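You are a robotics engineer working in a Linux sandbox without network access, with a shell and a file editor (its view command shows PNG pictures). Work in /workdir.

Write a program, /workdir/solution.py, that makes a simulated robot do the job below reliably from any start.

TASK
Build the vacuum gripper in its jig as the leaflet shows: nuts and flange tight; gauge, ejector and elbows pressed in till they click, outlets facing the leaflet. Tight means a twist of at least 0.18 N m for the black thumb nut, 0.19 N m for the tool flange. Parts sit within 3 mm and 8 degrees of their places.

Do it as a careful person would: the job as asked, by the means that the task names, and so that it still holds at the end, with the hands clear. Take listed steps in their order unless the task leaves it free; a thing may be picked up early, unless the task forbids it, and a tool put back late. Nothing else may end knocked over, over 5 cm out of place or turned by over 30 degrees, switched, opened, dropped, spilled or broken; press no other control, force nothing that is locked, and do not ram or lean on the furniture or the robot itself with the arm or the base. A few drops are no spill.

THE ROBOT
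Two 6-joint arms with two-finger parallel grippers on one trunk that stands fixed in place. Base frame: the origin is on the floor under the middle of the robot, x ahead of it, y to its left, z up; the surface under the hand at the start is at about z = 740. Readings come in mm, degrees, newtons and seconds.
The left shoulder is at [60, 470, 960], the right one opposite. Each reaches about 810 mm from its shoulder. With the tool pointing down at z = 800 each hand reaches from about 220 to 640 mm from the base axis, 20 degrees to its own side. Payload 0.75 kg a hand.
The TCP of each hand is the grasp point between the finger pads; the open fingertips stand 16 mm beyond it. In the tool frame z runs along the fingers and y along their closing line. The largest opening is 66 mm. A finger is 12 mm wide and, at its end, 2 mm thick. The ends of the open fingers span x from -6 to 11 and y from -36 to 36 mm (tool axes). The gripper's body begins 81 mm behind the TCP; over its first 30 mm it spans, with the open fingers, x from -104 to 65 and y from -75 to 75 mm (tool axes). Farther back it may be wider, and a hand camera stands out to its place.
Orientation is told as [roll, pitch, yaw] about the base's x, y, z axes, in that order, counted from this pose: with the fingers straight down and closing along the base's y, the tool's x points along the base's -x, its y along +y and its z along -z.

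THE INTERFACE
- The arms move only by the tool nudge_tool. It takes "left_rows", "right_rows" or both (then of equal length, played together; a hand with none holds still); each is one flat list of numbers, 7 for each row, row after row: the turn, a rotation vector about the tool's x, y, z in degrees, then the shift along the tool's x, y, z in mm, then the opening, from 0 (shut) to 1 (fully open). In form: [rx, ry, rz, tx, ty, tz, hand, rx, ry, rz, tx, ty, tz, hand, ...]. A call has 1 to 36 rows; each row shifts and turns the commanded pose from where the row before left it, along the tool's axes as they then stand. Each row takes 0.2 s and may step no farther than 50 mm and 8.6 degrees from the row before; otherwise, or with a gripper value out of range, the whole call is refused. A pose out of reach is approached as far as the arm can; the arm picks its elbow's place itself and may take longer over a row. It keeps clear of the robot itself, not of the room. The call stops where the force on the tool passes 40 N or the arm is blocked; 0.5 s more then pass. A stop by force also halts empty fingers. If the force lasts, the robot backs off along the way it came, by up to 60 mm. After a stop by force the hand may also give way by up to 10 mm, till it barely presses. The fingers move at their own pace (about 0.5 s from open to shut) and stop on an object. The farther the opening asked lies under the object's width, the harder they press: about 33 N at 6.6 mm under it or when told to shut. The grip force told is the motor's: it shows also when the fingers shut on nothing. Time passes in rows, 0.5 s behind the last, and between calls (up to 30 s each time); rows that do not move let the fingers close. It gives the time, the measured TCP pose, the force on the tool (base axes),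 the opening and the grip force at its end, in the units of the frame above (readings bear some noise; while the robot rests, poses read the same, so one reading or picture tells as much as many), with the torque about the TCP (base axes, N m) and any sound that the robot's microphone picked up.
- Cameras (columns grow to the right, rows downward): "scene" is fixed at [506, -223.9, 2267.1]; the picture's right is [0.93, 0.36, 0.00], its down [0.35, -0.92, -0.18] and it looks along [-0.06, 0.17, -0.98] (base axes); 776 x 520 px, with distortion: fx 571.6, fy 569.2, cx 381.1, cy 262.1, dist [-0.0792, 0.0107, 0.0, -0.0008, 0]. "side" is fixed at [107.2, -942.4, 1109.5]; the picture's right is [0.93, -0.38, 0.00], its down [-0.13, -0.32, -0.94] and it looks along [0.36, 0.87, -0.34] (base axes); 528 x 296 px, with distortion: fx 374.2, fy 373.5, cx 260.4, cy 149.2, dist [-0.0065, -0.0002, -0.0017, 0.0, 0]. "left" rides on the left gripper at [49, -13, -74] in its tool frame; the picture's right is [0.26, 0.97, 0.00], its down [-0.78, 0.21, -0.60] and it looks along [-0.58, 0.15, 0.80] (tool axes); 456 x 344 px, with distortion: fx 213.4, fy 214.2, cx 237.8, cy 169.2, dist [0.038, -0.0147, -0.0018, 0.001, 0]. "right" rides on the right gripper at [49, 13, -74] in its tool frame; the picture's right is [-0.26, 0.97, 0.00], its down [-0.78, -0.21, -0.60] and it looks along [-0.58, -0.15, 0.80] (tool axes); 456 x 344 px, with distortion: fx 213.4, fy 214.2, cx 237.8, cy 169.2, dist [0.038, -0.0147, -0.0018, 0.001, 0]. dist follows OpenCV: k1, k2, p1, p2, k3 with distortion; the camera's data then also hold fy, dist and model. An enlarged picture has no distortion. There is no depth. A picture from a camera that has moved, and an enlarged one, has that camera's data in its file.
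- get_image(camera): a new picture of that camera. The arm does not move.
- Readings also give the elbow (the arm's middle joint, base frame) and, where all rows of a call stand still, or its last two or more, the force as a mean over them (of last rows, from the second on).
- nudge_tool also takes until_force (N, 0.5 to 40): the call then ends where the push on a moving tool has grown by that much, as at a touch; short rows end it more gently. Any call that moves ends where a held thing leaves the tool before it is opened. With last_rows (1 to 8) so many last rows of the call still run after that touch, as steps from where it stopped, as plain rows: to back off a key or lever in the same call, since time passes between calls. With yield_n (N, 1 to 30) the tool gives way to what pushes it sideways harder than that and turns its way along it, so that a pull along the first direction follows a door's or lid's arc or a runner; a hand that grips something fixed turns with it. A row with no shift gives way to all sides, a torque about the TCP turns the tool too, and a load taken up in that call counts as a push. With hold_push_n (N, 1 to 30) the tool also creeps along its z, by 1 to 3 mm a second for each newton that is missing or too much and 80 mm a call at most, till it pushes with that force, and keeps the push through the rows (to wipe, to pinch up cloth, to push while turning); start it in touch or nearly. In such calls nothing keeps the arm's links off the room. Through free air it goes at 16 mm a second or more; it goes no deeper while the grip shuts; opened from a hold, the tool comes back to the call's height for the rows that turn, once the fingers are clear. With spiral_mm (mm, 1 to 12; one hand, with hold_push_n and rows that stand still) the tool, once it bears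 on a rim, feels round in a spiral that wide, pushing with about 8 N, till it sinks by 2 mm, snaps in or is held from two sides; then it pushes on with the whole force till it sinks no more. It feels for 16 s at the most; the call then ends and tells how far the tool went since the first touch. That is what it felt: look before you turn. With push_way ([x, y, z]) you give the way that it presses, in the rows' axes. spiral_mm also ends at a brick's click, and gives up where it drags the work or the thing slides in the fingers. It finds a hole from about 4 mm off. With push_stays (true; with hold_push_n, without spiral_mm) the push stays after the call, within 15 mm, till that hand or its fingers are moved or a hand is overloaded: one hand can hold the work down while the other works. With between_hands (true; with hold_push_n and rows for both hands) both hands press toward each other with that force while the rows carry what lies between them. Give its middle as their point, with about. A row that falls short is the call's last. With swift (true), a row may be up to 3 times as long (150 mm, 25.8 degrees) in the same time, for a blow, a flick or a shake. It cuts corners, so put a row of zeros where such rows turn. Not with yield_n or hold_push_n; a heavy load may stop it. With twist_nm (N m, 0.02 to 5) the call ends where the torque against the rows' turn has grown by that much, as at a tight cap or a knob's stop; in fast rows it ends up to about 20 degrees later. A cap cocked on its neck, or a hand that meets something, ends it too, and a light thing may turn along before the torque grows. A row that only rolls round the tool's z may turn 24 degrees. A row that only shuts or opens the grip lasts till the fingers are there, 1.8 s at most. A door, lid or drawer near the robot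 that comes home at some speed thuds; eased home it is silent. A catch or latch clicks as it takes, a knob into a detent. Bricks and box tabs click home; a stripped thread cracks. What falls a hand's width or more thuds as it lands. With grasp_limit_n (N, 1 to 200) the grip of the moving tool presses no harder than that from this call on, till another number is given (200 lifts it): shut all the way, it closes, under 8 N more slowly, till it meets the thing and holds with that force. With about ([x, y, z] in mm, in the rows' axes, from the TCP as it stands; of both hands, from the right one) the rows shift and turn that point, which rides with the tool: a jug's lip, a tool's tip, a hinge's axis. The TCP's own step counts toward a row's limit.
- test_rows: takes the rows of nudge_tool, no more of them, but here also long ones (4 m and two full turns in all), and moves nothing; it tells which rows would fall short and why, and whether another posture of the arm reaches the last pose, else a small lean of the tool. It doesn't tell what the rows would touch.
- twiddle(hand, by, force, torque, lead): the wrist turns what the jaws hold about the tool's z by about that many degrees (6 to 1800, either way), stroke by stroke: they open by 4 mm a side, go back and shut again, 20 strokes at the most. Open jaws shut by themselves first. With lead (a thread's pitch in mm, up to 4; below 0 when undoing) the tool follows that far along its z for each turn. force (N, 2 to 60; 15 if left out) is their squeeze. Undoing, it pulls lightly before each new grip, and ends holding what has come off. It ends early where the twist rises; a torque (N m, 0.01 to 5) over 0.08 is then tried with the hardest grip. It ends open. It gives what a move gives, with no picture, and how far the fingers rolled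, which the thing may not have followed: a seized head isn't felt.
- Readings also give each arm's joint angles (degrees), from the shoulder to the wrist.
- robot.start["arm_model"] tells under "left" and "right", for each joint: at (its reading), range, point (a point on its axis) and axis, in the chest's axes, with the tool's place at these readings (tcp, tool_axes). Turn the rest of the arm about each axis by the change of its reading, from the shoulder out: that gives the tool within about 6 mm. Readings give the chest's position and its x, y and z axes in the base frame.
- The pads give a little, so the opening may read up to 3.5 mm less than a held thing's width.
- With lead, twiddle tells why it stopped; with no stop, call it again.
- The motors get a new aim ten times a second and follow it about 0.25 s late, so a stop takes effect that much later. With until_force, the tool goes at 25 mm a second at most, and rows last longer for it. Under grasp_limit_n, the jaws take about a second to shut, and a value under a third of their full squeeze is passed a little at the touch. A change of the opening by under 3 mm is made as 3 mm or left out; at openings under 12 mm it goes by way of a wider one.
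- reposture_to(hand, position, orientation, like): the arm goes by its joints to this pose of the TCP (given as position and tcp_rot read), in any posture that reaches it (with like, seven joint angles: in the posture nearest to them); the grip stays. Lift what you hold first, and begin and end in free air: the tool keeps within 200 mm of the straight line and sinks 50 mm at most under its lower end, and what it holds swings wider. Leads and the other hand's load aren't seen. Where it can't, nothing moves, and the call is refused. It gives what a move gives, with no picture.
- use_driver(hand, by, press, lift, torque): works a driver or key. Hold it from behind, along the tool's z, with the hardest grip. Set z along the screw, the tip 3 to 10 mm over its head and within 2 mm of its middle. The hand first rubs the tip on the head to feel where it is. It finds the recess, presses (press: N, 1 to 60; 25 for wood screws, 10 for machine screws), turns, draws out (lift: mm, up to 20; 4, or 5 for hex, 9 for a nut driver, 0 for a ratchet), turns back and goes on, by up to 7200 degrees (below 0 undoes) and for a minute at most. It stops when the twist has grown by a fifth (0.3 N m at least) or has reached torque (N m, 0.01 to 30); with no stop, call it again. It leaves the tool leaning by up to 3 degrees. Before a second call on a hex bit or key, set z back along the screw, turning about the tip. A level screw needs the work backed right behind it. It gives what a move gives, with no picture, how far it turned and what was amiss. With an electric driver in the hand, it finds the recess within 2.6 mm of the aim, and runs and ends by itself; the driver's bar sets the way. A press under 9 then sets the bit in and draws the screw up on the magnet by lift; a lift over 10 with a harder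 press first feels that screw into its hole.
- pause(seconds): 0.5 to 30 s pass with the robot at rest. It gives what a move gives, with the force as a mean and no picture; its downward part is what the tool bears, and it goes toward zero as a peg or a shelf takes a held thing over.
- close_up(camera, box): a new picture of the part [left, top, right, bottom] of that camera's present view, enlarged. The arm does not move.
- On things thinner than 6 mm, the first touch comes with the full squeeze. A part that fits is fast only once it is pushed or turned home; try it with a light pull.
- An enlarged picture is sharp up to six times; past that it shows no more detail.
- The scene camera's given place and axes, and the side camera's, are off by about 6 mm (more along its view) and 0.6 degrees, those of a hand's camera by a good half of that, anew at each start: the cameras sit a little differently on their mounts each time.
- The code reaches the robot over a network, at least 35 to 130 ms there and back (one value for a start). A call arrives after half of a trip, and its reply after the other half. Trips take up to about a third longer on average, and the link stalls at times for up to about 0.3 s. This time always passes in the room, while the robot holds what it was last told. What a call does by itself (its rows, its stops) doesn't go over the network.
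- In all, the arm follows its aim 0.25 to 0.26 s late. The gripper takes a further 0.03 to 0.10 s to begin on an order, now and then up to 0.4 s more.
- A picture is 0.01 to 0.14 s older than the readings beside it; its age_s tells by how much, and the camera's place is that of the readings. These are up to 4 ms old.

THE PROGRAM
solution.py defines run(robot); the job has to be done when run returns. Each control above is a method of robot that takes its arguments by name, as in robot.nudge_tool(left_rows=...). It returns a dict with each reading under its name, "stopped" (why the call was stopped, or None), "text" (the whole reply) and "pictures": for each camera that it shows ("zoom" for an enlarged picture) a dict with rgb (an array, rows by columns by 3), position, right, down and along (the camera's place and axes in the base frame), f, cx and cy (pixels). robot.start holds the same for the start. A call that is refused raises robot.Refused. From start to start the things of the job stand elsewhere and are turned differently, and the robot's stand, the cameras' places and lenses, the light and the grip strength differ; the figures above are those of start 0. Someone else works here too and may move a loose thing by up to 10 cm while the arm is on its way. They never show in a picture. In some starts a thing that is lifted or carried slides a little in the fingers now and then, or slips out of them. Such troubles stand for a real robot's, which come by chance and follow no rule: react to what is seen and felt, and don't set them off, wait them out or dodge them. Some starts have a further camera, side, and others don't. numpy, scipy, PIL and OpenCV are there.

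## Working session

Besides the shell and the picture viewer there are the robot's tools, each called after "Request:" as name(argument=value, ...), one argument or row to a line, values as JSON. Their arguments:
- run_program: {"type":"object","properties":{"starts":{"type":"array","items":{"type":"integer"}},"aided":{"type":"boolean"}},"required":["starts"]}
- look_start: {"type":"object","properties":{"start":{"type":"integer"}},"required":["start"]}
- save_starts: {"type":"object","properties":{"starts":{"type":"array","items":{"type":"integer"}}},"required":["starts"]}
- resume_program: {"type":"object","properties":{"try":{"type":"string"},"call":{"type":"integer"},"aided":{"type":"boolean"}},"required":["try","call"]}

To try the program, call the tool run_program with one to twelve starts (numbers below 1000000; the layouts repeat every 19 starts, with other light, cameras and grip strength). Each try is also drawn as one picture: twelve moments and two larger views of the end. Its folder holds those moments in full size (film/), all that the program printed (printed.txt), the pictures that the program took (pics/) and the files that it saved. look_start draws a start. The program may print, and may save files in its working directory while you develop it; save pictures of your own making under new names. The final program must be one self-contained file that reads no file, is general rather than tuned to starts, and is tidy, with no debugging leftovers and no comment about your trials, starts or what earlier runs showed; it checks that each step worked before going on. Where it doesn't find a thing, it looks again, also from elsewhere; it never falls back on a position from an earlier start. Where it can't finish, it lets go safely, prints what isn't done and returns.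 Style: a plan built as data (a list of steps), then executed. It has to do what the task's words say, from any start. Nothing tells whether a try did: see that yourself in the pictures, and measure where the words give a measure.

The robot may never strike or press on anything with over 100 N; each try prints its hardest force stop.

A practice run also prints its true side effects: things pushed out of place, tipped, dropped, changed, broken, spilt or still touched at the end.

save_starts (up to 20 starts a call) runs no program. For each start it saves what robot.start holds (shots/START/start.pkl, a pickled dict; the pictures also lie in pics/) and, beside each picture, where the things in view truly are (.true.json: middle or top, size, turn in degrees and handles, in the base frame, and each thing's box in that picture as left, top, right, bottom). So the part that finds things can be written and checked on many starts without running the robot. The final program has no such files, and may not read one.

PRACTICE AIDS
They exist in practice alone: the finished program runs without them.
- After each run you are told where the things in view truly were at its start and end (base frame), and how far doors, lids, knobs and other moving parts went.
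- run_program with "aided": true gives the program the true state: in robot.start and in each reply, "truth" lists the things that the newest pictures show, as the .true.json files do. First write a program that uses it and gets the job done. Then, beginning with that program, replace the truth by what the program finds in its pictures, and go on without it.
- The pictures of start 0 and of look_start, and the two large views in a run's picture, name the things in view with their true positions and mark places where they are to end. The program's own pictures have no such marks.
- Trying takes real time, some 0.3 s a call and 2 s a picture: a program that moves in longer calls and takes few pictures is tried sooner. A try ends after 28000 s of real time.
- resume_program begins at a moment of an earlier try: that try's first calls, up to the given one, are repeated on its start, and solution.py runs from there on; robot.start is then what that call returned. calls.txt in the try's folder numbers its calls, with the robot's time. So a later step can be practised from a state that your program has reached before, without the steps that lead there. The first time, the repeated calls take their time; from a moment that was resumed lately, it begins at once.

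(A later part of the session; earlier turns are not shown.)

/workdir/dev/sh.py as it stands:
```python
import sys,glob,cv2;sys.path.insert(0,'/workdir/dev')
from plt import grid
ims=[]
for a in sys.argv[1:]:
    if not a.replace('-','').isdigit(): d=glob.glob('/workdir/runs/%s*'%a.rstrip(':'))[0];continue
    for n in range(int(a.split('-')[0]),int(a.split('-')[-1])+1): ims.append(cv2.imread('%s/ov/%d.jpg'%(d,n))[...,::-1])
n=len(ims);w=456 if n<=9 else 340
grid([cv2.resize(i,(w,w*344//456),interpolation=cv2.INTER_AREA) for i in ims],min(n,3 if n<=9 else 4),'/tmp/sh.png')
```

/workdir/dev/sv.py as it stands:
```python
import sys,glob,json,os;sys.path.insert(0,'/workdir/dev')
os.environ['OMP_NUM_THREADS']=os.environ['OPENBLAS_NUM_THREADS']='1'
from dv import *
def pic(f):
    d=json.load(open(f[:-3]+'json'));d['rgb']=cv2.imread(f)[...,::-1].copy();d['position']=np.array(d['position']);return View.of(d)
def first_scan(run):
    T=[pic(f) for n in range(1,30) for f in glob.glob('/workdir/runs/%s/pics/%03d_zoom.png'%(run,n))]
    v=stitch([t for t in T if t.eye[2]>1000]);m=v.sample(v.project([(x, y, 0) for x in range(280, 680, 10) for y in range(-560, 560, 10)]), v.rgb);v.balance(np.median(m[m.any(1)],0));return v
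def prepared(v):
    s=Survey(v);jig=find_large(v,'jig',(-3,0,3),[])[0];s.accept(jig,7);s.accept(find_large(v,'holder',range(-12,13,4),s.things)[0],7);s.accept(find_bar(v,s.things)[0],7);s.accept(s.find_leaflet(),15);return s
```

```bash
cd /workdir; grep -A12 "TOPPLE" runs/046_start229/out.txt | grep -v "survey\|lower\|held" | cut -c1-150 | head -24; grep -A22 "STEP 19" runs/046_start229/out.txt | tail -16| cut -c1-170;  grep -A26 "STEP 19" runs/046_start235/out.txt | cut -c1-170; grep -A26 "STEP 21" runs/046_start231/out.txt | cut -c1-170; cat dev/ts.py; python3 dev/ts.py 046_start241 1568-1579
```

```text
  TOPPLE flange 67 1
  hop c125 flange right g8 lean 45/22 from [ 261. -159.   -0.] to [ 268. -154.    7.] yaw 119
    #8 measure flange 0.77 n175 [ 1.   0.4 -2.2 -0.3 -0.3  0. ]
    #9 inspect flange 0.15 n140 [ 0.9 -0.4 -2.9  0.9  0.6 -0.5]
    #10 inspect flange 0.19 n181 [-3.1  2.9 -6.1  6.9  9.   1.2]
    #11 inspect flange 0.18 n146 [ 0.2  0.1 -0.3 -0.5 -0.1 -0.1]
  TOPPLE trouble the flange has moved in the fingers
STEP 2 place the plunger at -45 mm  call 152 t 276 real 277 cpu 48
  hop c152 plunger right g11 lean 0/0 from [322. -68.   0.] to [433. -97.   8.] yaw 0
    #12 measure plunger 0.88 n169 [ 0.3  0.7 -0.2 -0.1 -0.3  0. ]
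    #13 inspect plunger 0.78 n159 [-0.1  0.3 -0.2 -0.1 -0.4 -0.2]
    #14 inspect plunger 0.80 n132 [-0.1  0.1 -0.  -0.3 -0.2  0.1]
    #15 locate work 0.80 n202 [-0.1 -0.   0.3  0.4 -0.2  0. ]
    #135 measure flange 0.37 n235 [ -4.7   1.7  -0.2   1.3   4.1 -11. ]
    #136 measure flange 0.59 n229 [ 2.8  0.3 -2.4  7.2 -6.8  5.6]
    lower c1394 n11 take left -0.9 [ 0.3  0.7  0.9  0.2  0.  -0. ] F[ 0.6 -0.8  1.8] M[ 0.03 -0.01 -0.04] w64.4
    #137 inspect flange 0.58 n236 [ 1.8 -3.9  1.4 -7.3 -2.5  0.8]
    #138 inspect flange 0.57 n232 [ 2.  -3.8  2.7 -8.9 -4.5  0.9]
    #139 inspect flange 0.56 n232 [ 0.   0.   0.1 -0.  -0.4 -0.1]
    held [ 8.2  0.1 -1.8 -0.3 -7.7 -0.4] w48.5
    #140 inspect flange 0.92 n166 [-1.5 -0.3  0.1 -2.2  2.9 -0.3]
    held [ 10.9   1.4  -1.3   1.9 -10.6  -0.4] w48.5
    #141 locate work 0.94 n16 [ 0.  -0.5  0.2  0.1 -0.  -0. ]
    lower c1420 n16 insert left 7.2 [-0.4  0.  -7.2 -0.   0.2 -0.1] F[-3.3 10.   7.9] M[ 0.09  0.04 -0.17] w48.5
    #142 locate work 0.96 n165 [-0.3 -1.3  0.9  0.1 -0.   0.1]
    #143 examine flange 0.85 n184 [ 0.3 -0.2 -0.4 -0.5  0.8  0. ]
STEP 20 tighten the flange at +0 mm  call 1425 t 2273 real 2748 cpu 80
    #144 locate work 0.92 n92 [ 0.1  0.3  0.7 -0.3 -0.6 -0. ]
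    screw right 0 300.0 togo 0 free 0.14 0.15 0.11 0.11 0.12 0.18 0.16 0.14 0.16 0.28 0.33 0.35 0.41 0.41 0.46
STEP 19 place the flange at +0 mm  call 1291 t 2161 real 2741 cpu 115
  hop c1291 flange right g3 lean 22/22 from [ 404. -440.   -0.] to [419.  46.  81.] yaw 59
    #111 measure flange 0.75 n186 [ 1.1  0.4 -0.4  0.1  0.2  0. ]
    lower c1301 n4 take left -0.9 [ 1.3  0.1  0.9 -0.9  0.  -0.2] F[-2.8 -1.4  3.1] M[-0.06  0.09  0.04] w63.6
    #112 inspect flange 0.56 n193 [-0.1  0.5  0.9  0.8 -1.3 -0.2]
    #113 inspect flange 0.58 n193 [-0.1  0.5  0.9  0.8 -1.4 -0.9]
    #114 inspect flange 0.56 n194 [ 0.1 -0.1 -0.1  0.   0.1 -0.1]
    held [ 0.2  0.6  1.4  1.2 -0.6 -0.2] w48.4
    #115 inspect flange 0.83 n191 [ 0.  -0.1 -0.   0.2  0.2 -0. ]
    held [ 0.1  0.6  1.4  1.4 -0.7 -0.2] w48.4
    #116 locate work 0.88 n64 [ 0.4  1.1  1.5 -0.1 -0.1 -0.4]
    lower c1335 n19 insert left 6.8 [-0.3  0.  -6.8 -0.2 -0.4 -0.1] F[-10.9 -15.9   6.7] M[ 0.3   0.16 -0.03] w48.4
    #117 locate work 0.93 n107 [-0.5  0.8  0.8 -0.2 -0.1 -0.3]
    #118 examine flange 0.82 n186 [ 0.2 -0.   0.  -0.2  0.9 -0. ]
STEP 20 tighten the flange at +0 mm  call 1340 t 2225 real 2792 cpu 116
    #119 locate work 0.90 n93 [-0.5 -0.4  0.5 -0.1 -0.5 -0.3]
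    screw left 0 305.0 togo -301 free 0.14 0.09 0.11 0.14 0.11 0.14 0.10 0.10 0.16 0.23 0.29 0.35 0.38 0.41 0.48
    #120 locate work 0.91 n94 [-0.8 -0.4  0.9  0.  -0.2 -0.2]
    #121 locate work 0.93 n94 [-0.8 -0.3  1.   0.1 -0.2 -0.2]
    #122 examine flange 0.84 n141 [-0.2 -0.1 -1.7  0.3  2.5  0. ]
STEP 21 place the gauge at +90 mm  call 1480 t 2466 real 3049 cpu 118
  hop c1480 gauge right g8 lean 45/45 from [ 246. -323.    0.] to [420. 136.  77.] yaw -150
    #123 measure gauge 0.93 n234 [ 1.6  2.   0.5  0.1 -0.  -0. ]
    lower c1492 n5 take left -1.3 [ 1.2 -0.4  1.3  0.4  0.1  0.1] F[ 1.9 -1.   0.9] M[ 0.02  0.11 -0.03] w54.4
    #124 inspect gauge 0.96 n228 [-0.   0.1  0.5 -0.3 -0.1  0.1]
    held [ 0.4 -0.2  1.8 -0.3  0.3  0.3] w38.4
    #125 inspect gauge 0.93 n229 [-0.1 -0.  -0.1  0.1  0.2  0.2]
STEP 21 place the gauge at +90 mm  call 1452 t 2291 real 2825 cpu 112
  hop c1452 gauge left g18 lean 45/45 from [282.  94.  46.] to [550. 383.  20.] yaw 45
    #140 measure gauge 0.71 n210 [ 0.2  1.3 -0.7 -0.3  0.3  0. ]
    #141 measure gauge 0.70 n210 [-0.  -0.2 -0.1 -0.1 -0.  -0. ]
    lower c1463 n7 take left -0.3 [-1.  -0.6  0.3 -0.2 -0.1 -0.3] F[-2.9  3.3  4. ] M[-0.03  0.13 -0.04] w54.3
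    #142 inspect gauge 0.54 n220 [-0.2 -0.1  0.3  0.1 -0.2 -0. ]
    #143 inspect gauge 0.44 n253 [-0.2 -2.1  1.8 -6.1 -0.3  0.6]
    #144 inspect gauge 0.46 n239 [ 0.1  0.1  0.2 -0.3 -0.1  0. ]
    held [-0.5 -0.1 -0.3  0.1  0.1  0. ] w38.2
    #145 inspect gauge 0.47 n200 [-0.  -0.  -1.1 -0.2  0.1  0.1]
    #146 inspect gauge 0.58 n195 [-1.  -1.1 -6.9  1.  -0.8 -0.2]
    #147 inspect gauge 0.57 n196 [-0.1 -0.1 -0.3 -0.   0.  -0.1]
    held [-1.6 -0.  -0.3  0.2  0.2 -0. ] w38.2
    lower c1484 n10 set_down left 4.8 [-0.6  0.6 -4.8 -0.2  0.4 -0.4] F[-3.7  1.7  9.9] M[0.12 0.1  0.02] w38.0
  hop c1487 gauge left g10 lean 34/56 from [550. 383.  20.] to [424. 187.  77.] yaw 74
    #148 measure gauge 0.82 n256 [ 5.2 -0.4 -0.   2.3  1.  -0.2]
    lower c1497 n7 take left 0.1 [-0.5 -0.3 -0.1  0.2 -0.1 -0.3] F[-11.    4.4   2.8] M[0.07 0.07 0.06] w54.1
    #149 inspect gauge 0.84 n238 [-0.1 -0.2  0.1  0.2  0.1 -0.1]
    held [ 0.9 -0.1 -0.3 -0.3 -0.7 -0.2] w38.0
    #150 inspect gauge 0.91 n241 [ 0.  -0.  -0.  -0.2 -0.   0. ]
    held [ 0.8 -0.2 -0.3 -0.4 -0.5 -0.1] w38.0
    #151 locate work 0.74 n92 [ 1.2  0.9  0.   0.3 -0.2 -0.5]
    lower c1522 n15 insert left 7.5 [-0.5  0.2 -7.5  0.3  0.1  0.3] F[-6.6  2.3  9.1] M[0.13 0.07 0.02] w38.0
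    #152 locate work 0.88 n97 [ 1.4  0.3 -0.1 -0.2 -0.5 -0.4]
    #153 examine gauge 0.75 n233 [ 0.2  0.1 -0.4  0.9  0.3  0. ]
STEP 22 press the gauge at +90 mm  call 1527 t 2385 real 2906 cpu 119
    #154 measure gauge 0.98 n225 [ 1.6  1.3  0.4  0.1  0.  -0. ]
import sys,glob,pickle,numpy as np
np.set_printoptions(precision=1,suppress=True,linewidth=220)
d=glob.glob('/workdir/runs/%s*'%sys.argv[1])[0];tr=pickle.load(open(d+'/trace.pkl','rb'));c0=None
for a in sys.argv[2:]:
    lo,hi=map(int,a.split('-'));print('--',a)
    for t in tr:
        if lo<=t[0]<=hi:
            T=t[6];c=T[:3,:3]@[2.8,0,13]+T[:3,3];c0=c if c0 is None else c0
            print(t[0],t[3][:5],c-c0,'yaw %.0f'%np.degrees(np.arctan2(T[1,1],T[0,1])),'q',t[5].round().astype(int),'F',t[8][:3].round().astype(int),'tw %.2f Mz %.2f'%(T[:3,2]@t[8][3:]/T[2,2],t[8][5]),'w',t[9])
-- 1568-1579
1568 lower [0. 0. 0.] yaw -160 q [ -38   64   32    5   83 -146] F [ 2  2 11] tw 0.07 Mz 0.07 w 38.8
1569 settl [0. 0. 0.] yaw -160 q [ -38   64   32    5   83 -146] F [ 6  1 15] tw 0.01 Mz 0.01 w 38.8
1570 settl [ 0.1 -0.4 -0.1] yaw -160 q [ -38   64   33    5   83 -146] F [ 8  1 20] tw 0.05 Mz 0.04 w 38.8
1571 settl [ 0.1 -0.4 -0.1] yaw -160 q [ -38   64   33    5   83 -146] F [ 0  8 22] tw -0.14 Mz -0.15 w 38.5
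1572 settl [ 0.3 -0.5 -0.1] yaw -160 q [ -38   64   33    5   83 -146] F [-2  9 26] tw -0.01 Mz -0.02 w 38.5
1573 settl [ 0.3 -0.5 -0.1] yaw -160 q [ -38   64   32    5   83 -146] F [-9 16 28] tw -0.13 Mz -0.14 w 38.5
1574 settl [ 0.3 -0.5 -0.1] yaw -160 q [ -38   64   32    5   83 -146] F [-9 16 31] tw -0.07 Mz -0.08 w 38.5
1575 settl [ 0.3 -0.6 -0.1] yaw -160 q [ -38   64   32    5   83 -146] F [ 6  7 38] tw -0.17 Mz -0.18 w 38.1
1576 settl [ 0.5 -0.4  0.1] yaw -160 q [ -38   64   32    5   83 -146] F [1 1 1] tw 0.01 Mz 0.01 w 39.2
1577 settl [ 0.7 -0.2  0.2] yaw -160 q [ -37   64   32    5   83 -146] F [ 2 -1  5] tw 0.07 Mz 0.07 w 39.2
1578 settl [ 0.8 -0.2  0.1] yaw -160 q [ -38   64   32    5   83 -146] F [0 0 7] tw -0.07 Mz -0.07 w 39.2
1579 grip [-0.8 -3.4  1.5] yaw -160 q [ -38   64   32    6   83 -146] F [2 0 7] tw -0.06 Mz -0.06 w 0.0
```

```bash
cd /workdir; python3 dev/ts.py 046_start241 1524-1569 | cut -c1-120; grep "TOPPLE" runs/046_start235/out.txt runs/046_start231/out.txt;  python3 dev/sh.py 046_start229: 8 9 133 135 136 137 140 143
```

```text
-- 1524-1569
1524 settl [0. 0. 0.] yaw 55 q [-38  65  29   6  86  -1] F [ 5 -3  2] tw 0.03 Mz 0.03 w 38.5
1525 swing [ 1.6 -3.  -3.8] yaw -160 q [ -38   65   30    5   86 -146] F [1 0 0] tw -0.05 Mz -0.05 w 38.5
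1526 lower [  0.8  -2.2 -10.8] yaw -160 q [ -38   65   31    5   85 -146] F [10 -7  1] tw -0.07 Mz -0.07 w 38.5
1527 grip [  0.5  -2.1 -12. ] yaw -160 q [ -38   65   31    5   85 -146] F [-2  1  0] tw -0.08 Mz -0.08 w 26.6
1528 swing [ -0.1   2.1 -12.1] yaw -36 q [-38  65  31   5  85  90] F [ 3 -4  0] tw 0.10 Mz 0.10 w 26.2
1529 swing [  0.9   0.9 -12.4] yaw -95 q [-38  65  31   5  86 149] F [-10   7   1] tw 0.12 Mz 0.12 w 26.2
1530 grip [  0.7   1.2 -12.2] yaw -95 q [-38  65  31   5  86 149] F [-6  4 -1] tw 0.03 Mz 0.03 w 39.2
1531 swing [ -3.2  -1.1 -11. ] yaw 140 q [-38  65  31   5  86 -86] F [-8  5 -2] tw -0.09 Mz -0.09 w 39.2
1532 swing [ -0.6  -1.4 -13. ] yaw -160 q [ -38   65   31    5   85 -146] F [ 9 -7  0] tw -0.06 Mz -0.06 w 39.2
1533 settl [  0.5  -1.1 -11.7] yaw -160 q [ -38   65   31    5   86 -146] F [-7  5 -2] tw -0.00 Mz 0.00 w 39.2
1534 settl [  1.   -2.2 -10.4] yaw -160 q [ -38   65   30    5   86 -146] F [-8  6 -2] tw 0.04 Mz 0.04 w 39.2
1535 grip [  1.1  -2.8 -10.3] yaw -160 q [ -38   65   30    5   86 -146] F [ 2 -2  0] tw 0.04 Mz 0.04 w 26.6
1536 swing [  2.9   2.  -11.2] yaw -36 q [-38  65  31   5  85  90] F [-1  0  0] tw 0.16 Mz 0.16 w 26.6
1537 swing [  3.6  -0.3 -11.7] yaw -95 q [-38  65  31   5  85 149] F [ 7 -5  0] tw 0.12 Mz 0.12 w 26.6
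1538 grip [  5.5  -1.1 -11.4] yaw -95 q [-38  66  30   5  85 149] F [12 -9  1] tw 0.12 Mz 0.12 w 39.5
1539 swing [ 1.2 -3.2 -8.9] yaw 140 q [-38  65  30   5  85 -86] F [11 -8  0] tw -0.09 Mz -0.09 w 39.5
1540 swing [  2.8  -2.9 -10.8] yaw -160 q [ -38   65   30    5   85 -146] F [-2  2  0] tw -0.03 Mz -0.03 w 39.5
1541 lower [  3.4  -3.4 -11.7] yaw -160 q [ -38   65   31    5   85 -146] F [10 -7  0] tw -0.07 Mz -0.07 w 39.5
1542 settl [  0.8  -1.8 -12.3] yaw -160 q [ -38   65   31    5   85 -146] F [-4  2 -2] tw -0.02 Mz -0.02 w 39.5
1543 grip [  0.7  -1.9 -12.3] yaw -160 q [ -38   65   31    5   85 -146] F [ 0 -1  0] tw 0.12 Mz 0.12 w 26.9
1544 swing [  1.5   2.3 -13.2] yaw -36 q [-38  66  31   5  85  90] F [11 -9  3] tw 0.10 Mz 0.10 w 26.9
1545 swing [  1.6   0.7 -13.3] yaw -95 q [-38  65  31   5  85 149] F [-10   8   0] tw 0.08 Mz 0.08 w 26.9
1546 grip [  1.8   0.5 -13.3] yaw -95 q [-38  65  31   5  85 150] F [ 4 -3  0] tw 0.13 Mz 0.13 w 39.9
1547 swing [ -2.4  -1.7 -10.5] yaw 141 q [-38  65  31   5  86 -86] F [-10   8  -1] tw -0.08 Mz -0.08 w 39.9
1548 swing [ 1.  -4.2 -9. ] yaw -160 q [ -38   65   32    5   84 -145] F [ 14 -10   0] tw -0.10 Mz -0.10 w 39.9
1549 lower [ 2.9 -3.  -8.8] yaw -160 q [ -38   64   32    5   84 -146] F [ 12 -10   0] tw -0.05 Mz -0.05 w 39.9
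1550 lower [  1.3  -1.7 -14. ] yaw -160 q [ -38   64   33    5   83 -146] F [ 14 -10  -1] tw -0.05 Mz -0.05 w 39.9
1551 grip [  1.   -1.9 -13.8] yaw -160 q [ -38   64   33    5   83 -146] F [ 3 -2  1] tw -0.11 Mz -0.11 w 26.9
1552 swing [  0.4   3.  -13.6] yaw -35 q [-38  64  33   5  84  90] F [-11   7  -3] tw 0.09 Mz 0.09 w 26.9
1553 swing [  1.    0.7 -14.3] yaw -95 q [-38  64  33   5  84 149] F [ 5 -4  1] tw 0.15 Mz 0.15 w 26.9
1554 grip [  1.5   0.1 -14.2] yaw -95 q [-38  64  33   5  83 150] F [ 5 -3 -2] tw 0.13 Mz 0.13 w 39.9
1555 swing [ -1.7  -1.9 -10.4] yaw 140 q [-38  64  33   5  84 -86] F [ 9 -5  0] tw -0.05 Mz -0.05 w 39.9
1556 swing [ -2.   -3.5 -18.8] yaw -161 q [ -38   65   33    5   83 -145] F [ 7 -5  1] tw -0.06 Mz -0.06 w 39.9
1557 settl [ -0.8  -2.4 -15.7] yaw -160 q [ -38   65   33    5   83 -146] F [-1  1 -5] tw -0.11 Mz -0.11 w 39.9
1558 settl [  1.1  -2.7 -14.2] yaw -160 q [ -38   64   33    6   83 -146] F [ 3 -2 -4] tw 0.09 Mz 0.09 w 39.9
1559 grip [  1.8  -4.  -13.1] yaw -160 q [ -38   64   33    6   83 -146] F [ 8 -6  0] tw -0.01 Mz -0.01 w 26.2
1560 swing [ 3.4  1.6 -9.1] yaw -36 q [-38  64  32   6  84  89] F [ 7 -5 -2] tw 0.13 Mz 0.13 w 26.2
1561 swing [ 5.2 -0.8 -9.5] yaw -95 q [-38  64  33   6  83 149] F [ 13 -10   0] tw 0.12 Mz 0.12 w 26.2
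1562 grip [ 5.1 -1.2 -9.6] yaw -95 q [-38  64  33   6  83 149] F [ 4 -4 -2] tw 0.10 Mz 0.10 w 39.2
1563 swing [ 1.4 -4.1 -5.9] yaw 140 q [-38  64  32   6  83 -86] F [ 7 -5 -1] tw -0.10 Mz -0.10 w 39.2
1564 swing [ 6.4  1.3 -6.6] yaw -160 q [ -38   64   32    6   84 -145] F [ 7 -4  7] tw -0.19 Mz -0.19 w 39.2
1565 lower [ 5.9  0.8 -6.8] yaw -159 q [ -38   64   32    6   84 -146] F [-3  4  3] tw -0.04 Mz -0.04 w 38.8
1566 lower [ 5.3  0.1 -7.3] yaw -159 q [ -38   64   32    5   84 -146] F [-3  6  5] tw -0.06 Mz -0.06 w 38.8
1567 lower [ 5.1 -0.3 -7.4] yaw -159 q [ -37   64   33    5   83 -146] F [-2  4  8] tw 0.06 Mz 0.06 w 38.8
1568 lower [ 5.2 -0.4 -7.5] yaw -160 q [ -38   64   32    5   83 -146] F [ 2  2 11] tw 0.07 Mz 0.07 w 38.8
1569 settl [ 5.2 -0.4 -7.5] yaw -160 q [ -38   64   32    5   83 -146] F [ 6  1 15] tw 0.01 Mz 0.01 w 38.8
runs/046_start235/out.txt:  TOPPLE flange 67 0
runs/046_start235/out.txt:  TOPPLE flange 140 0
runs/046_start235/out.txt:  TOPPLE nut 90 0
runs/046_start231/out.txt:  TOPPLE gauge 90 1
runs/046_start231/out.txt:  TOPPLE gauge 160 1
runs/046_start231/out.txt:  TOPPLE spring 90 1
runs/046_start231/out.txt:  TOPPLE trouble the spring has moved in the fingers
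```

View /tmp/sh.png

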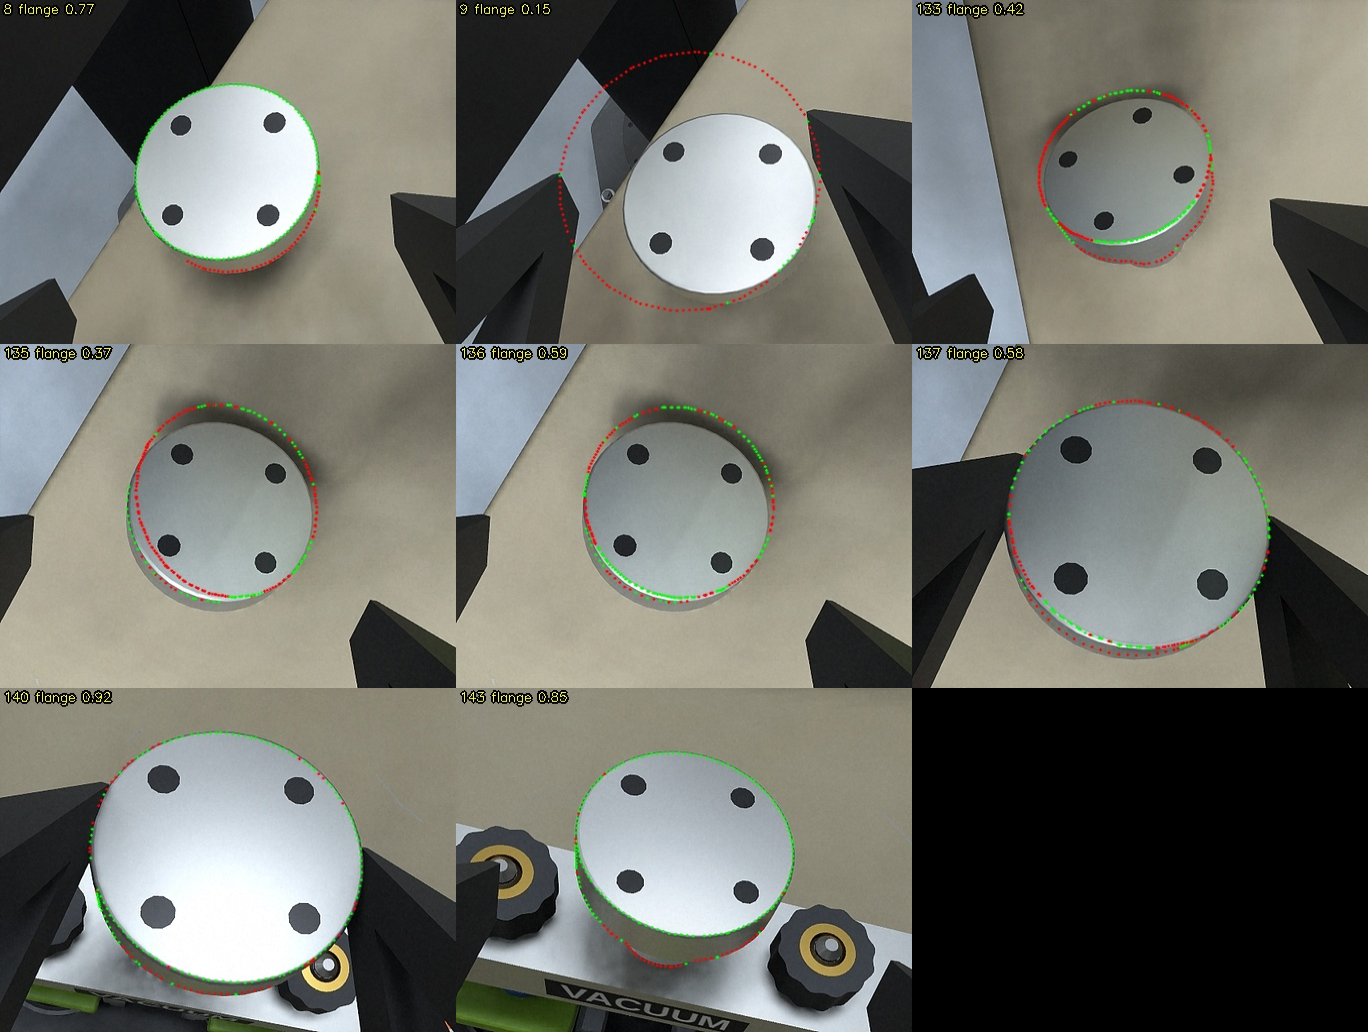

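```bash
cd /workdir; python3 dev/ts.py 046_start229 128-150 | cut -c1-120; sed -n '/^13[0-9] /p' runs/046_start229/calls.txt | cut -c1-160; grep -B8 "TOPPLE trouble" runs/046_start231/out.txt | cut -c1-150;  python3 dev/ts.py 046_start243 816-828 | cut -c1-120
```

```text
-- 128-150
129 move [0. 0. 0.] yaw 44 q [ 36  40 106  50  59  41] F [1 0 3] tw -0.05 Mz 0.07 w 63.6
130 settl [-0.2 -0.5 -0.9] yaw 44 q [ 36  40 106  50  59  41] F [-1  0  4] tw -0.13 Mz -0.16 w 63.6
131 settl [ 0.4 -1.6  1.1] yaw 45 q [ 36  40 106  50  60  40] F [ 5  4 -4] tw -0.07 Mz 0.02 w 63.6
132 lower [ 0.7 -1.9 -1.5] yaw 44 q [ 36  41 106  50  60  40] F [1 1 3] tw 0.01 Mz 0.09 w 63.6
133 lower [ 1.7 -2.1 -5.2] yaw 44 q [ 36  41 106  51  59  40] F [1 0 3] tw -0.04 Mz 0.04 w 63.6
134 lower [-0.4 -2.4 -9. ] yaw 44 q [ 36  42 106  50  59  40] F [-4 -4  3] tw -0.19 Mz -0.16 w 63.6
135 lower [ -0.   -1.8 -10.9] yaw 44 q [ 36  42 106  50  59  40] F [-4 -3  4] tw -0.10 Mz -0.07 w 63.6
136 settl [  0.8  -0.9 -11.9] yaw 45 q [ 36  42 106  51  59  39] F [-4 -4  4] tw 0.04 Mz 0.02 w 63.6
137 grip [  0.8  -0.6 -11.9] yaw 45 q [ 36  42 105  50  59  39] F [-5 -4  3] tw 0.10 Mz -0.03 w 48.5
138 move [ 0.4 -1.  28.7] yaw 45 q [ 36  36 106  47  63  45] F [ 0  0 -6] tw 0.06 Mz -0.09 w 49.6
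140 free_ [-0.2 -1.1 29.9] yaw 46 q [ 36  36 105  47  63  45] F [-2 -2  0] tw 0.12 Mz -0.04 w 0.0
141 grip [ 0.  -1.2 29.7] yaw 46 q [ 36  36 105  47  63  45] F [-1 -2  1] tw -0.01 Mz 0.03 w 11.8
142 move [ 128.2 -455.4  207. ] yaw 67 q [-22  12  87  -4  84   0] F [-6  2 -3] tw -0.11 Mz -0.11 w 11.8
143 move [-187.8 -668.   209.3] yaw 2 q [-88  12  87  -3  84  -1] F [0 6 0] tw -0.11 Mz -0.11 w 11.8
130 256.5 s nudge_tool
131 257.2 s nudge_tool
132 258.0 s nudge_tool
133 258.7 s nudge_tool
134 259.5 s nudge_tool
135 260.3 s nudge_tool
136 261.0 s nudge_tool
137 262.5 s nudge_tool
138 263.9 s nudge_tool
139 263.9 s close_up
  TOPPLE spring 90 1
  hop c164 spring left g9 lean 56/34 from [340. 289.  -1.] to [267. 267.  10.] yaw -41
    #11 measure spring 0.50 n362 [-3.3 -3.7  0.7 -0.3  0.   0. ]
    #12 measure spring 0.66 n334 [ 1.8  1.7  1.4 -5.6  4.3 -0. ]
    lower c177 n7 take left -1.1 [-0.2 -0.3  1.1 -0.2 -0.   0.4] F[-5.5  0.   3.9] M[-0.06  0.17  0.05] w34.3
    #13 inspect spring 0.32 n265 [ 2.6  2.6 -0.1  1.2 -0.3  0.1]
    #14 inspect spring 0.35 n237 [ 1.   1.4  0.4  3.4 -5.   0.4]
    #15 inspect spring 0.35 n236 [-0.1 -0.  -0.   0.  -0.3  0.1]
  TOPPLE trouble the spring has moved in the fingers
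-- 816-828
817 move [0. 0. 0.] yaw -60 q [-60  55  68   1  58  91] F [-1 -1  3] tw 0.11 Mz 0.11 w 42.2
818 lower [ 1.4  1.4 -3.8] yaw -60 q [-60  55  69   1  56  91] F [ 2 -1  2] tw 0.06 Mz 0.06 w 42.2
819 lower [-0.8  3.6 -8.5] yaw -60 q [-60  55  69   1  57  91] F [-4  7  3] tw 0.09 Mz 0.09 w 42.2
820 lower [ -0.1   1.  -11.9] yaw -60 q [-60  56  68   0  56  92] F [-4  6  2] tw 0.08 Mz 0.08 w 42.2
821 settl [  0.    0.5 -13.1] yaw -60 q [-60  56  68   0  56  91] F [-5  8  3] tw -0.09 Mz -0.09 w 42.2
822 grip [  0.8  -0.1 -13.4] yaw -60 q [-60  56  68   0  56  91] F [-2  6  1] tw -0.09 Mz -0.09 w 0.0
823 move [-0.3  1.  23.5] yaw -60 q [-60  52  68   0  61  91] F [-1  0 -5] tw -0.02 Mz -0.02 w 0.0
824 free_ [ 0.2  0.3 24.5] yaw -60 q [-60  52  68   0  61  91] F [ 0  0 -1] tw 0.04 Mz 0.04 w 0.0
825 grip [-0.6  1.5 24.9] yaw -60 q [-60  52  67   0  61  91] F [-3  5  0] tw 0.04 Mz 0.04 w 11.9
826 move [105.6 432.7 244.1] yaw 90 q [ 0 11 87  0 81  1] F [6 1 2] tw 0.09 Mz 0.09 w 11.9
827 move [-258.1  778.4  247.5] yaw 178 q [91  9 89  2 82  4] F [1 6 1] tw 0.10 Mz 0.10 w 11.9
```

```bash
cd /workdir; ls /tmp/r0.txt /tmp/r1.txt; tail -5 /tmp/r0.txt /tmp/r1.txt; pgrep -af python | head; cat dev/regc.py
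```

```text
/tmp/r0.txt
/tmp/r1.txt
import sys;sys.path.insert(0,'/workdir/dev')
from sv import *
L=lambda tag:{k:v for i in(0,1) for k,v in pickle.load(open('/tmp/reg/out_%s_%d.pkl'%(tag,i),'rb')).items()}
A,B=L(sys.argv[1]),L(sys.argv[2])
for tag,R in zip(sys.argv[1:],(A,B)):
    print(tag,len(R),'missing',{k:17-len(v) for k,v in R.items() if len(v)!=17})
    for kind in COUNTS:
        x=np.array([p[2:] for v in R.values() for p in v if p[0]==kind])
        if len(x): print('  %-8s share'%kind,np.percentile(x[:,0],[0,5,50]).round(2),'gain/px',np.percentile(x[:,1],[0,5,50]).round(1))
for run in A:
    for k,T,sh,g in B[run]:
        if not any(k==a[0] and norm(a[1][:3,3]-T[:3,3])<2.5 and a[1][:3,2]@T[:3,2]>.98 for a in A[run]): print('differs',run,k,T[:3,3].round(),round(tilt(T)),'%.2f'%sh,[(a[1][:3,3].round(),round(a[2],2)) for a in A[run] if a[0]==k and norm(a[1][:3,3]-T[:3,3])<70])tail: option used in invalid context -- 5
```

```bash
cd /workdir; wc -l src/*.py; cat src/h_routes.py | head -50; grep -n "class \|def " src/i_builder.py
```

```text
    89 src/a_frames.py
   192 src/b_shapes.py
   218 src/c_vision.py
   260 src/d_survey.py
   397 src/e_arm.py
   174 src/f_planner.py
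   206 src/g_cell.py
    85 src/h_routes.py
   402 src/i_builder.py
    29 src/j_run.py
  2052 total
# ---------------------------------------------------------------------------- finding ways for the parts

class Router(Cell):
    """Plans how each part gets to its place."""

    def bench_at(self, step, part):
        """The things, besides the part, that will stand on the bench when its step comes."""
        index = PLACINGS.index(step)
        gone = {earlier.kind for earlier in PLACINGS[:index]} - {step.kind}
        return [thing for thing in self.besides(part, *self.placed.values()) if thing.kind not in gone] + self.foreseen(PLACINGS[:index])

    def lanes(self):
        """The bar, as long as it is loose, slid along its length to either side."""
        return [bar.at(bar.T @ shift(y=y)) for bar in self.loose('bar') for y in (-380, 380)]

    def relays(self, part, step, things, grasps=None):
        """The places where a part can be set down for a new grip. A flange that is upside down may be stood on its rim."""
        kind, shape = part.kind, part.shape
        usual = RESTS[kind][:2 if kind in ('ejector', 'elbow') else 1]
        upended = all(abs(part.T[2, :3] @ rest[2, :3] - 1) > 0.15 for rest in usual)
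        rests = [(rest, 1.0 if kind in ('flange', 'gauge') else 0.0) for rest in usual]
        if upended and kind != 'bar':
            present = np.argmax([part.T[2, :3] @ rest[2, :3] for rest in RESTS[kind]])
            rests += [(RESTS[kind][k], 2.0) for k in {1, present} if k >= len(usual)]
        if kind == 'flange' and tilt(part.T) > 170:
            rests.append((resting(kind, 95)[0], 2.0))
        if grasps:
            hanging = pose(part.T[:3, :3])
            rests += [(shift(z=over - carry(hanging, shape.corners)[:, 2].min()) @ hanging, 4.0 + over) for over in (0, 7)]
        obstacles = things + self.foreseen(other for other in PLACINGS if other not in self.placed)
        obstacles += [] if kind == 'bar' else self.lanes()
        reach = np.array([20.0 if kind == 'bar' else norm(carry(usual[0], shape.corners)[:, :2]).max()])
        spots = [np.array([x, y, 0.0]) for x in range(230, 620, 32) for y in range(-450, 451, 45) if x > self.near_edge + 55]
        gaps = [clearance(spot[None] + 6 * UP, reach, obstacles, 70.0) for spot in spots]
        places = [(shift(*spot) @ turn('z', yaw) @ rest, cost + (1 - gap / 70) ** 2 + norm(spot - self.jig.T[:3, 3]) / 2000)
                  for spot, gap in zip(spots, gaps) if gap > 14 for rest, cost in rests
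                  for yaw in range(0, 360 // FOLDS[kind] if abs(rest[2, 2]) > 0.9 else 360, 30)]
        if kind == 'bar':
            places = [(T, cost) for T, cost in places
                      if gap_between(part.at(T), things, 16) > 15 and carry(T, shape.corners)[:, 0].min() > self.near_edge]
        if kind in ('ejector', 'elbow'):
            ports = [self.goal(later) @ shift(z=SEATS[kind].loose) @ turn('z', yaw)
                     for later in PLACINGS[PLACINGS.index(step):] for yaw in range(0, 360, 20)]
            places += [(T, 1.0) for T in ports if gap_between(part.at(T), [thing for thing in things if thing.kind != 'bar'], 7) > 6]
        return Stations(kind, [T for T, _ in places], self.arms, things, 45.0, [cost for _, cost in places], grasps) if places else None

    def route(self, parts, step, around=None, aside=False):
        """The cheapest way for one of these parts to the step's place: its cost, the part and the hops."""
        seat, starts, options = SEATS[step.kind], [], []
        for part in parts:
7:def likeliest_spot(catches, closing):
22:class Builder(Router):
25:    def __init__(self, robot):
29:    def opening_for(self, hands, grasp, part):
34:    def reach_for(self, part, hop, search):
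44:    def take(self, part, arm, grasp):
60:    def let_go(self, arm, grasp, T):
69:    def bring(self, arm, grasp, goal, height):
78:    def set_down(self, arm, grasp, place):
84:    def insert(self, arm, grasp, place):
118:    def transfer(self, part, hop):
135:    def pull(self, bar, hop):
145:    def move_aside(self, part):
153:    def put_away(self, arm):
163:    def free_hands(self):
173:    def look_for(self, part):
183:    def recover(self):
195:    def look_round(self, _):
200:    def stand_back(self, _):
204:    def make_room(self, _):
214:    def place(self, step):
238:    def press(self, step):
257:    def stroke(self, arm, grasp, part, most_strain):
275:    def way_to_turn(self, part):
291:    def tighten(self, step):
310:class Screwing:
313:    def __init__(self, arm, grasp, seat, rise, pitch):
322:    def rise(self):
325:    def hand_at(self, yaw, lift=0.0):
328:    def read_yaw(self, near):
331:    def swing(self, end, rows=None, **options):
348:    def check_grip(self):
352:    def take_hold(self, yaw):
361:    def feels_tight(self):
374:    def turn_on(self, last):
389:    def run(self, first, last):
```

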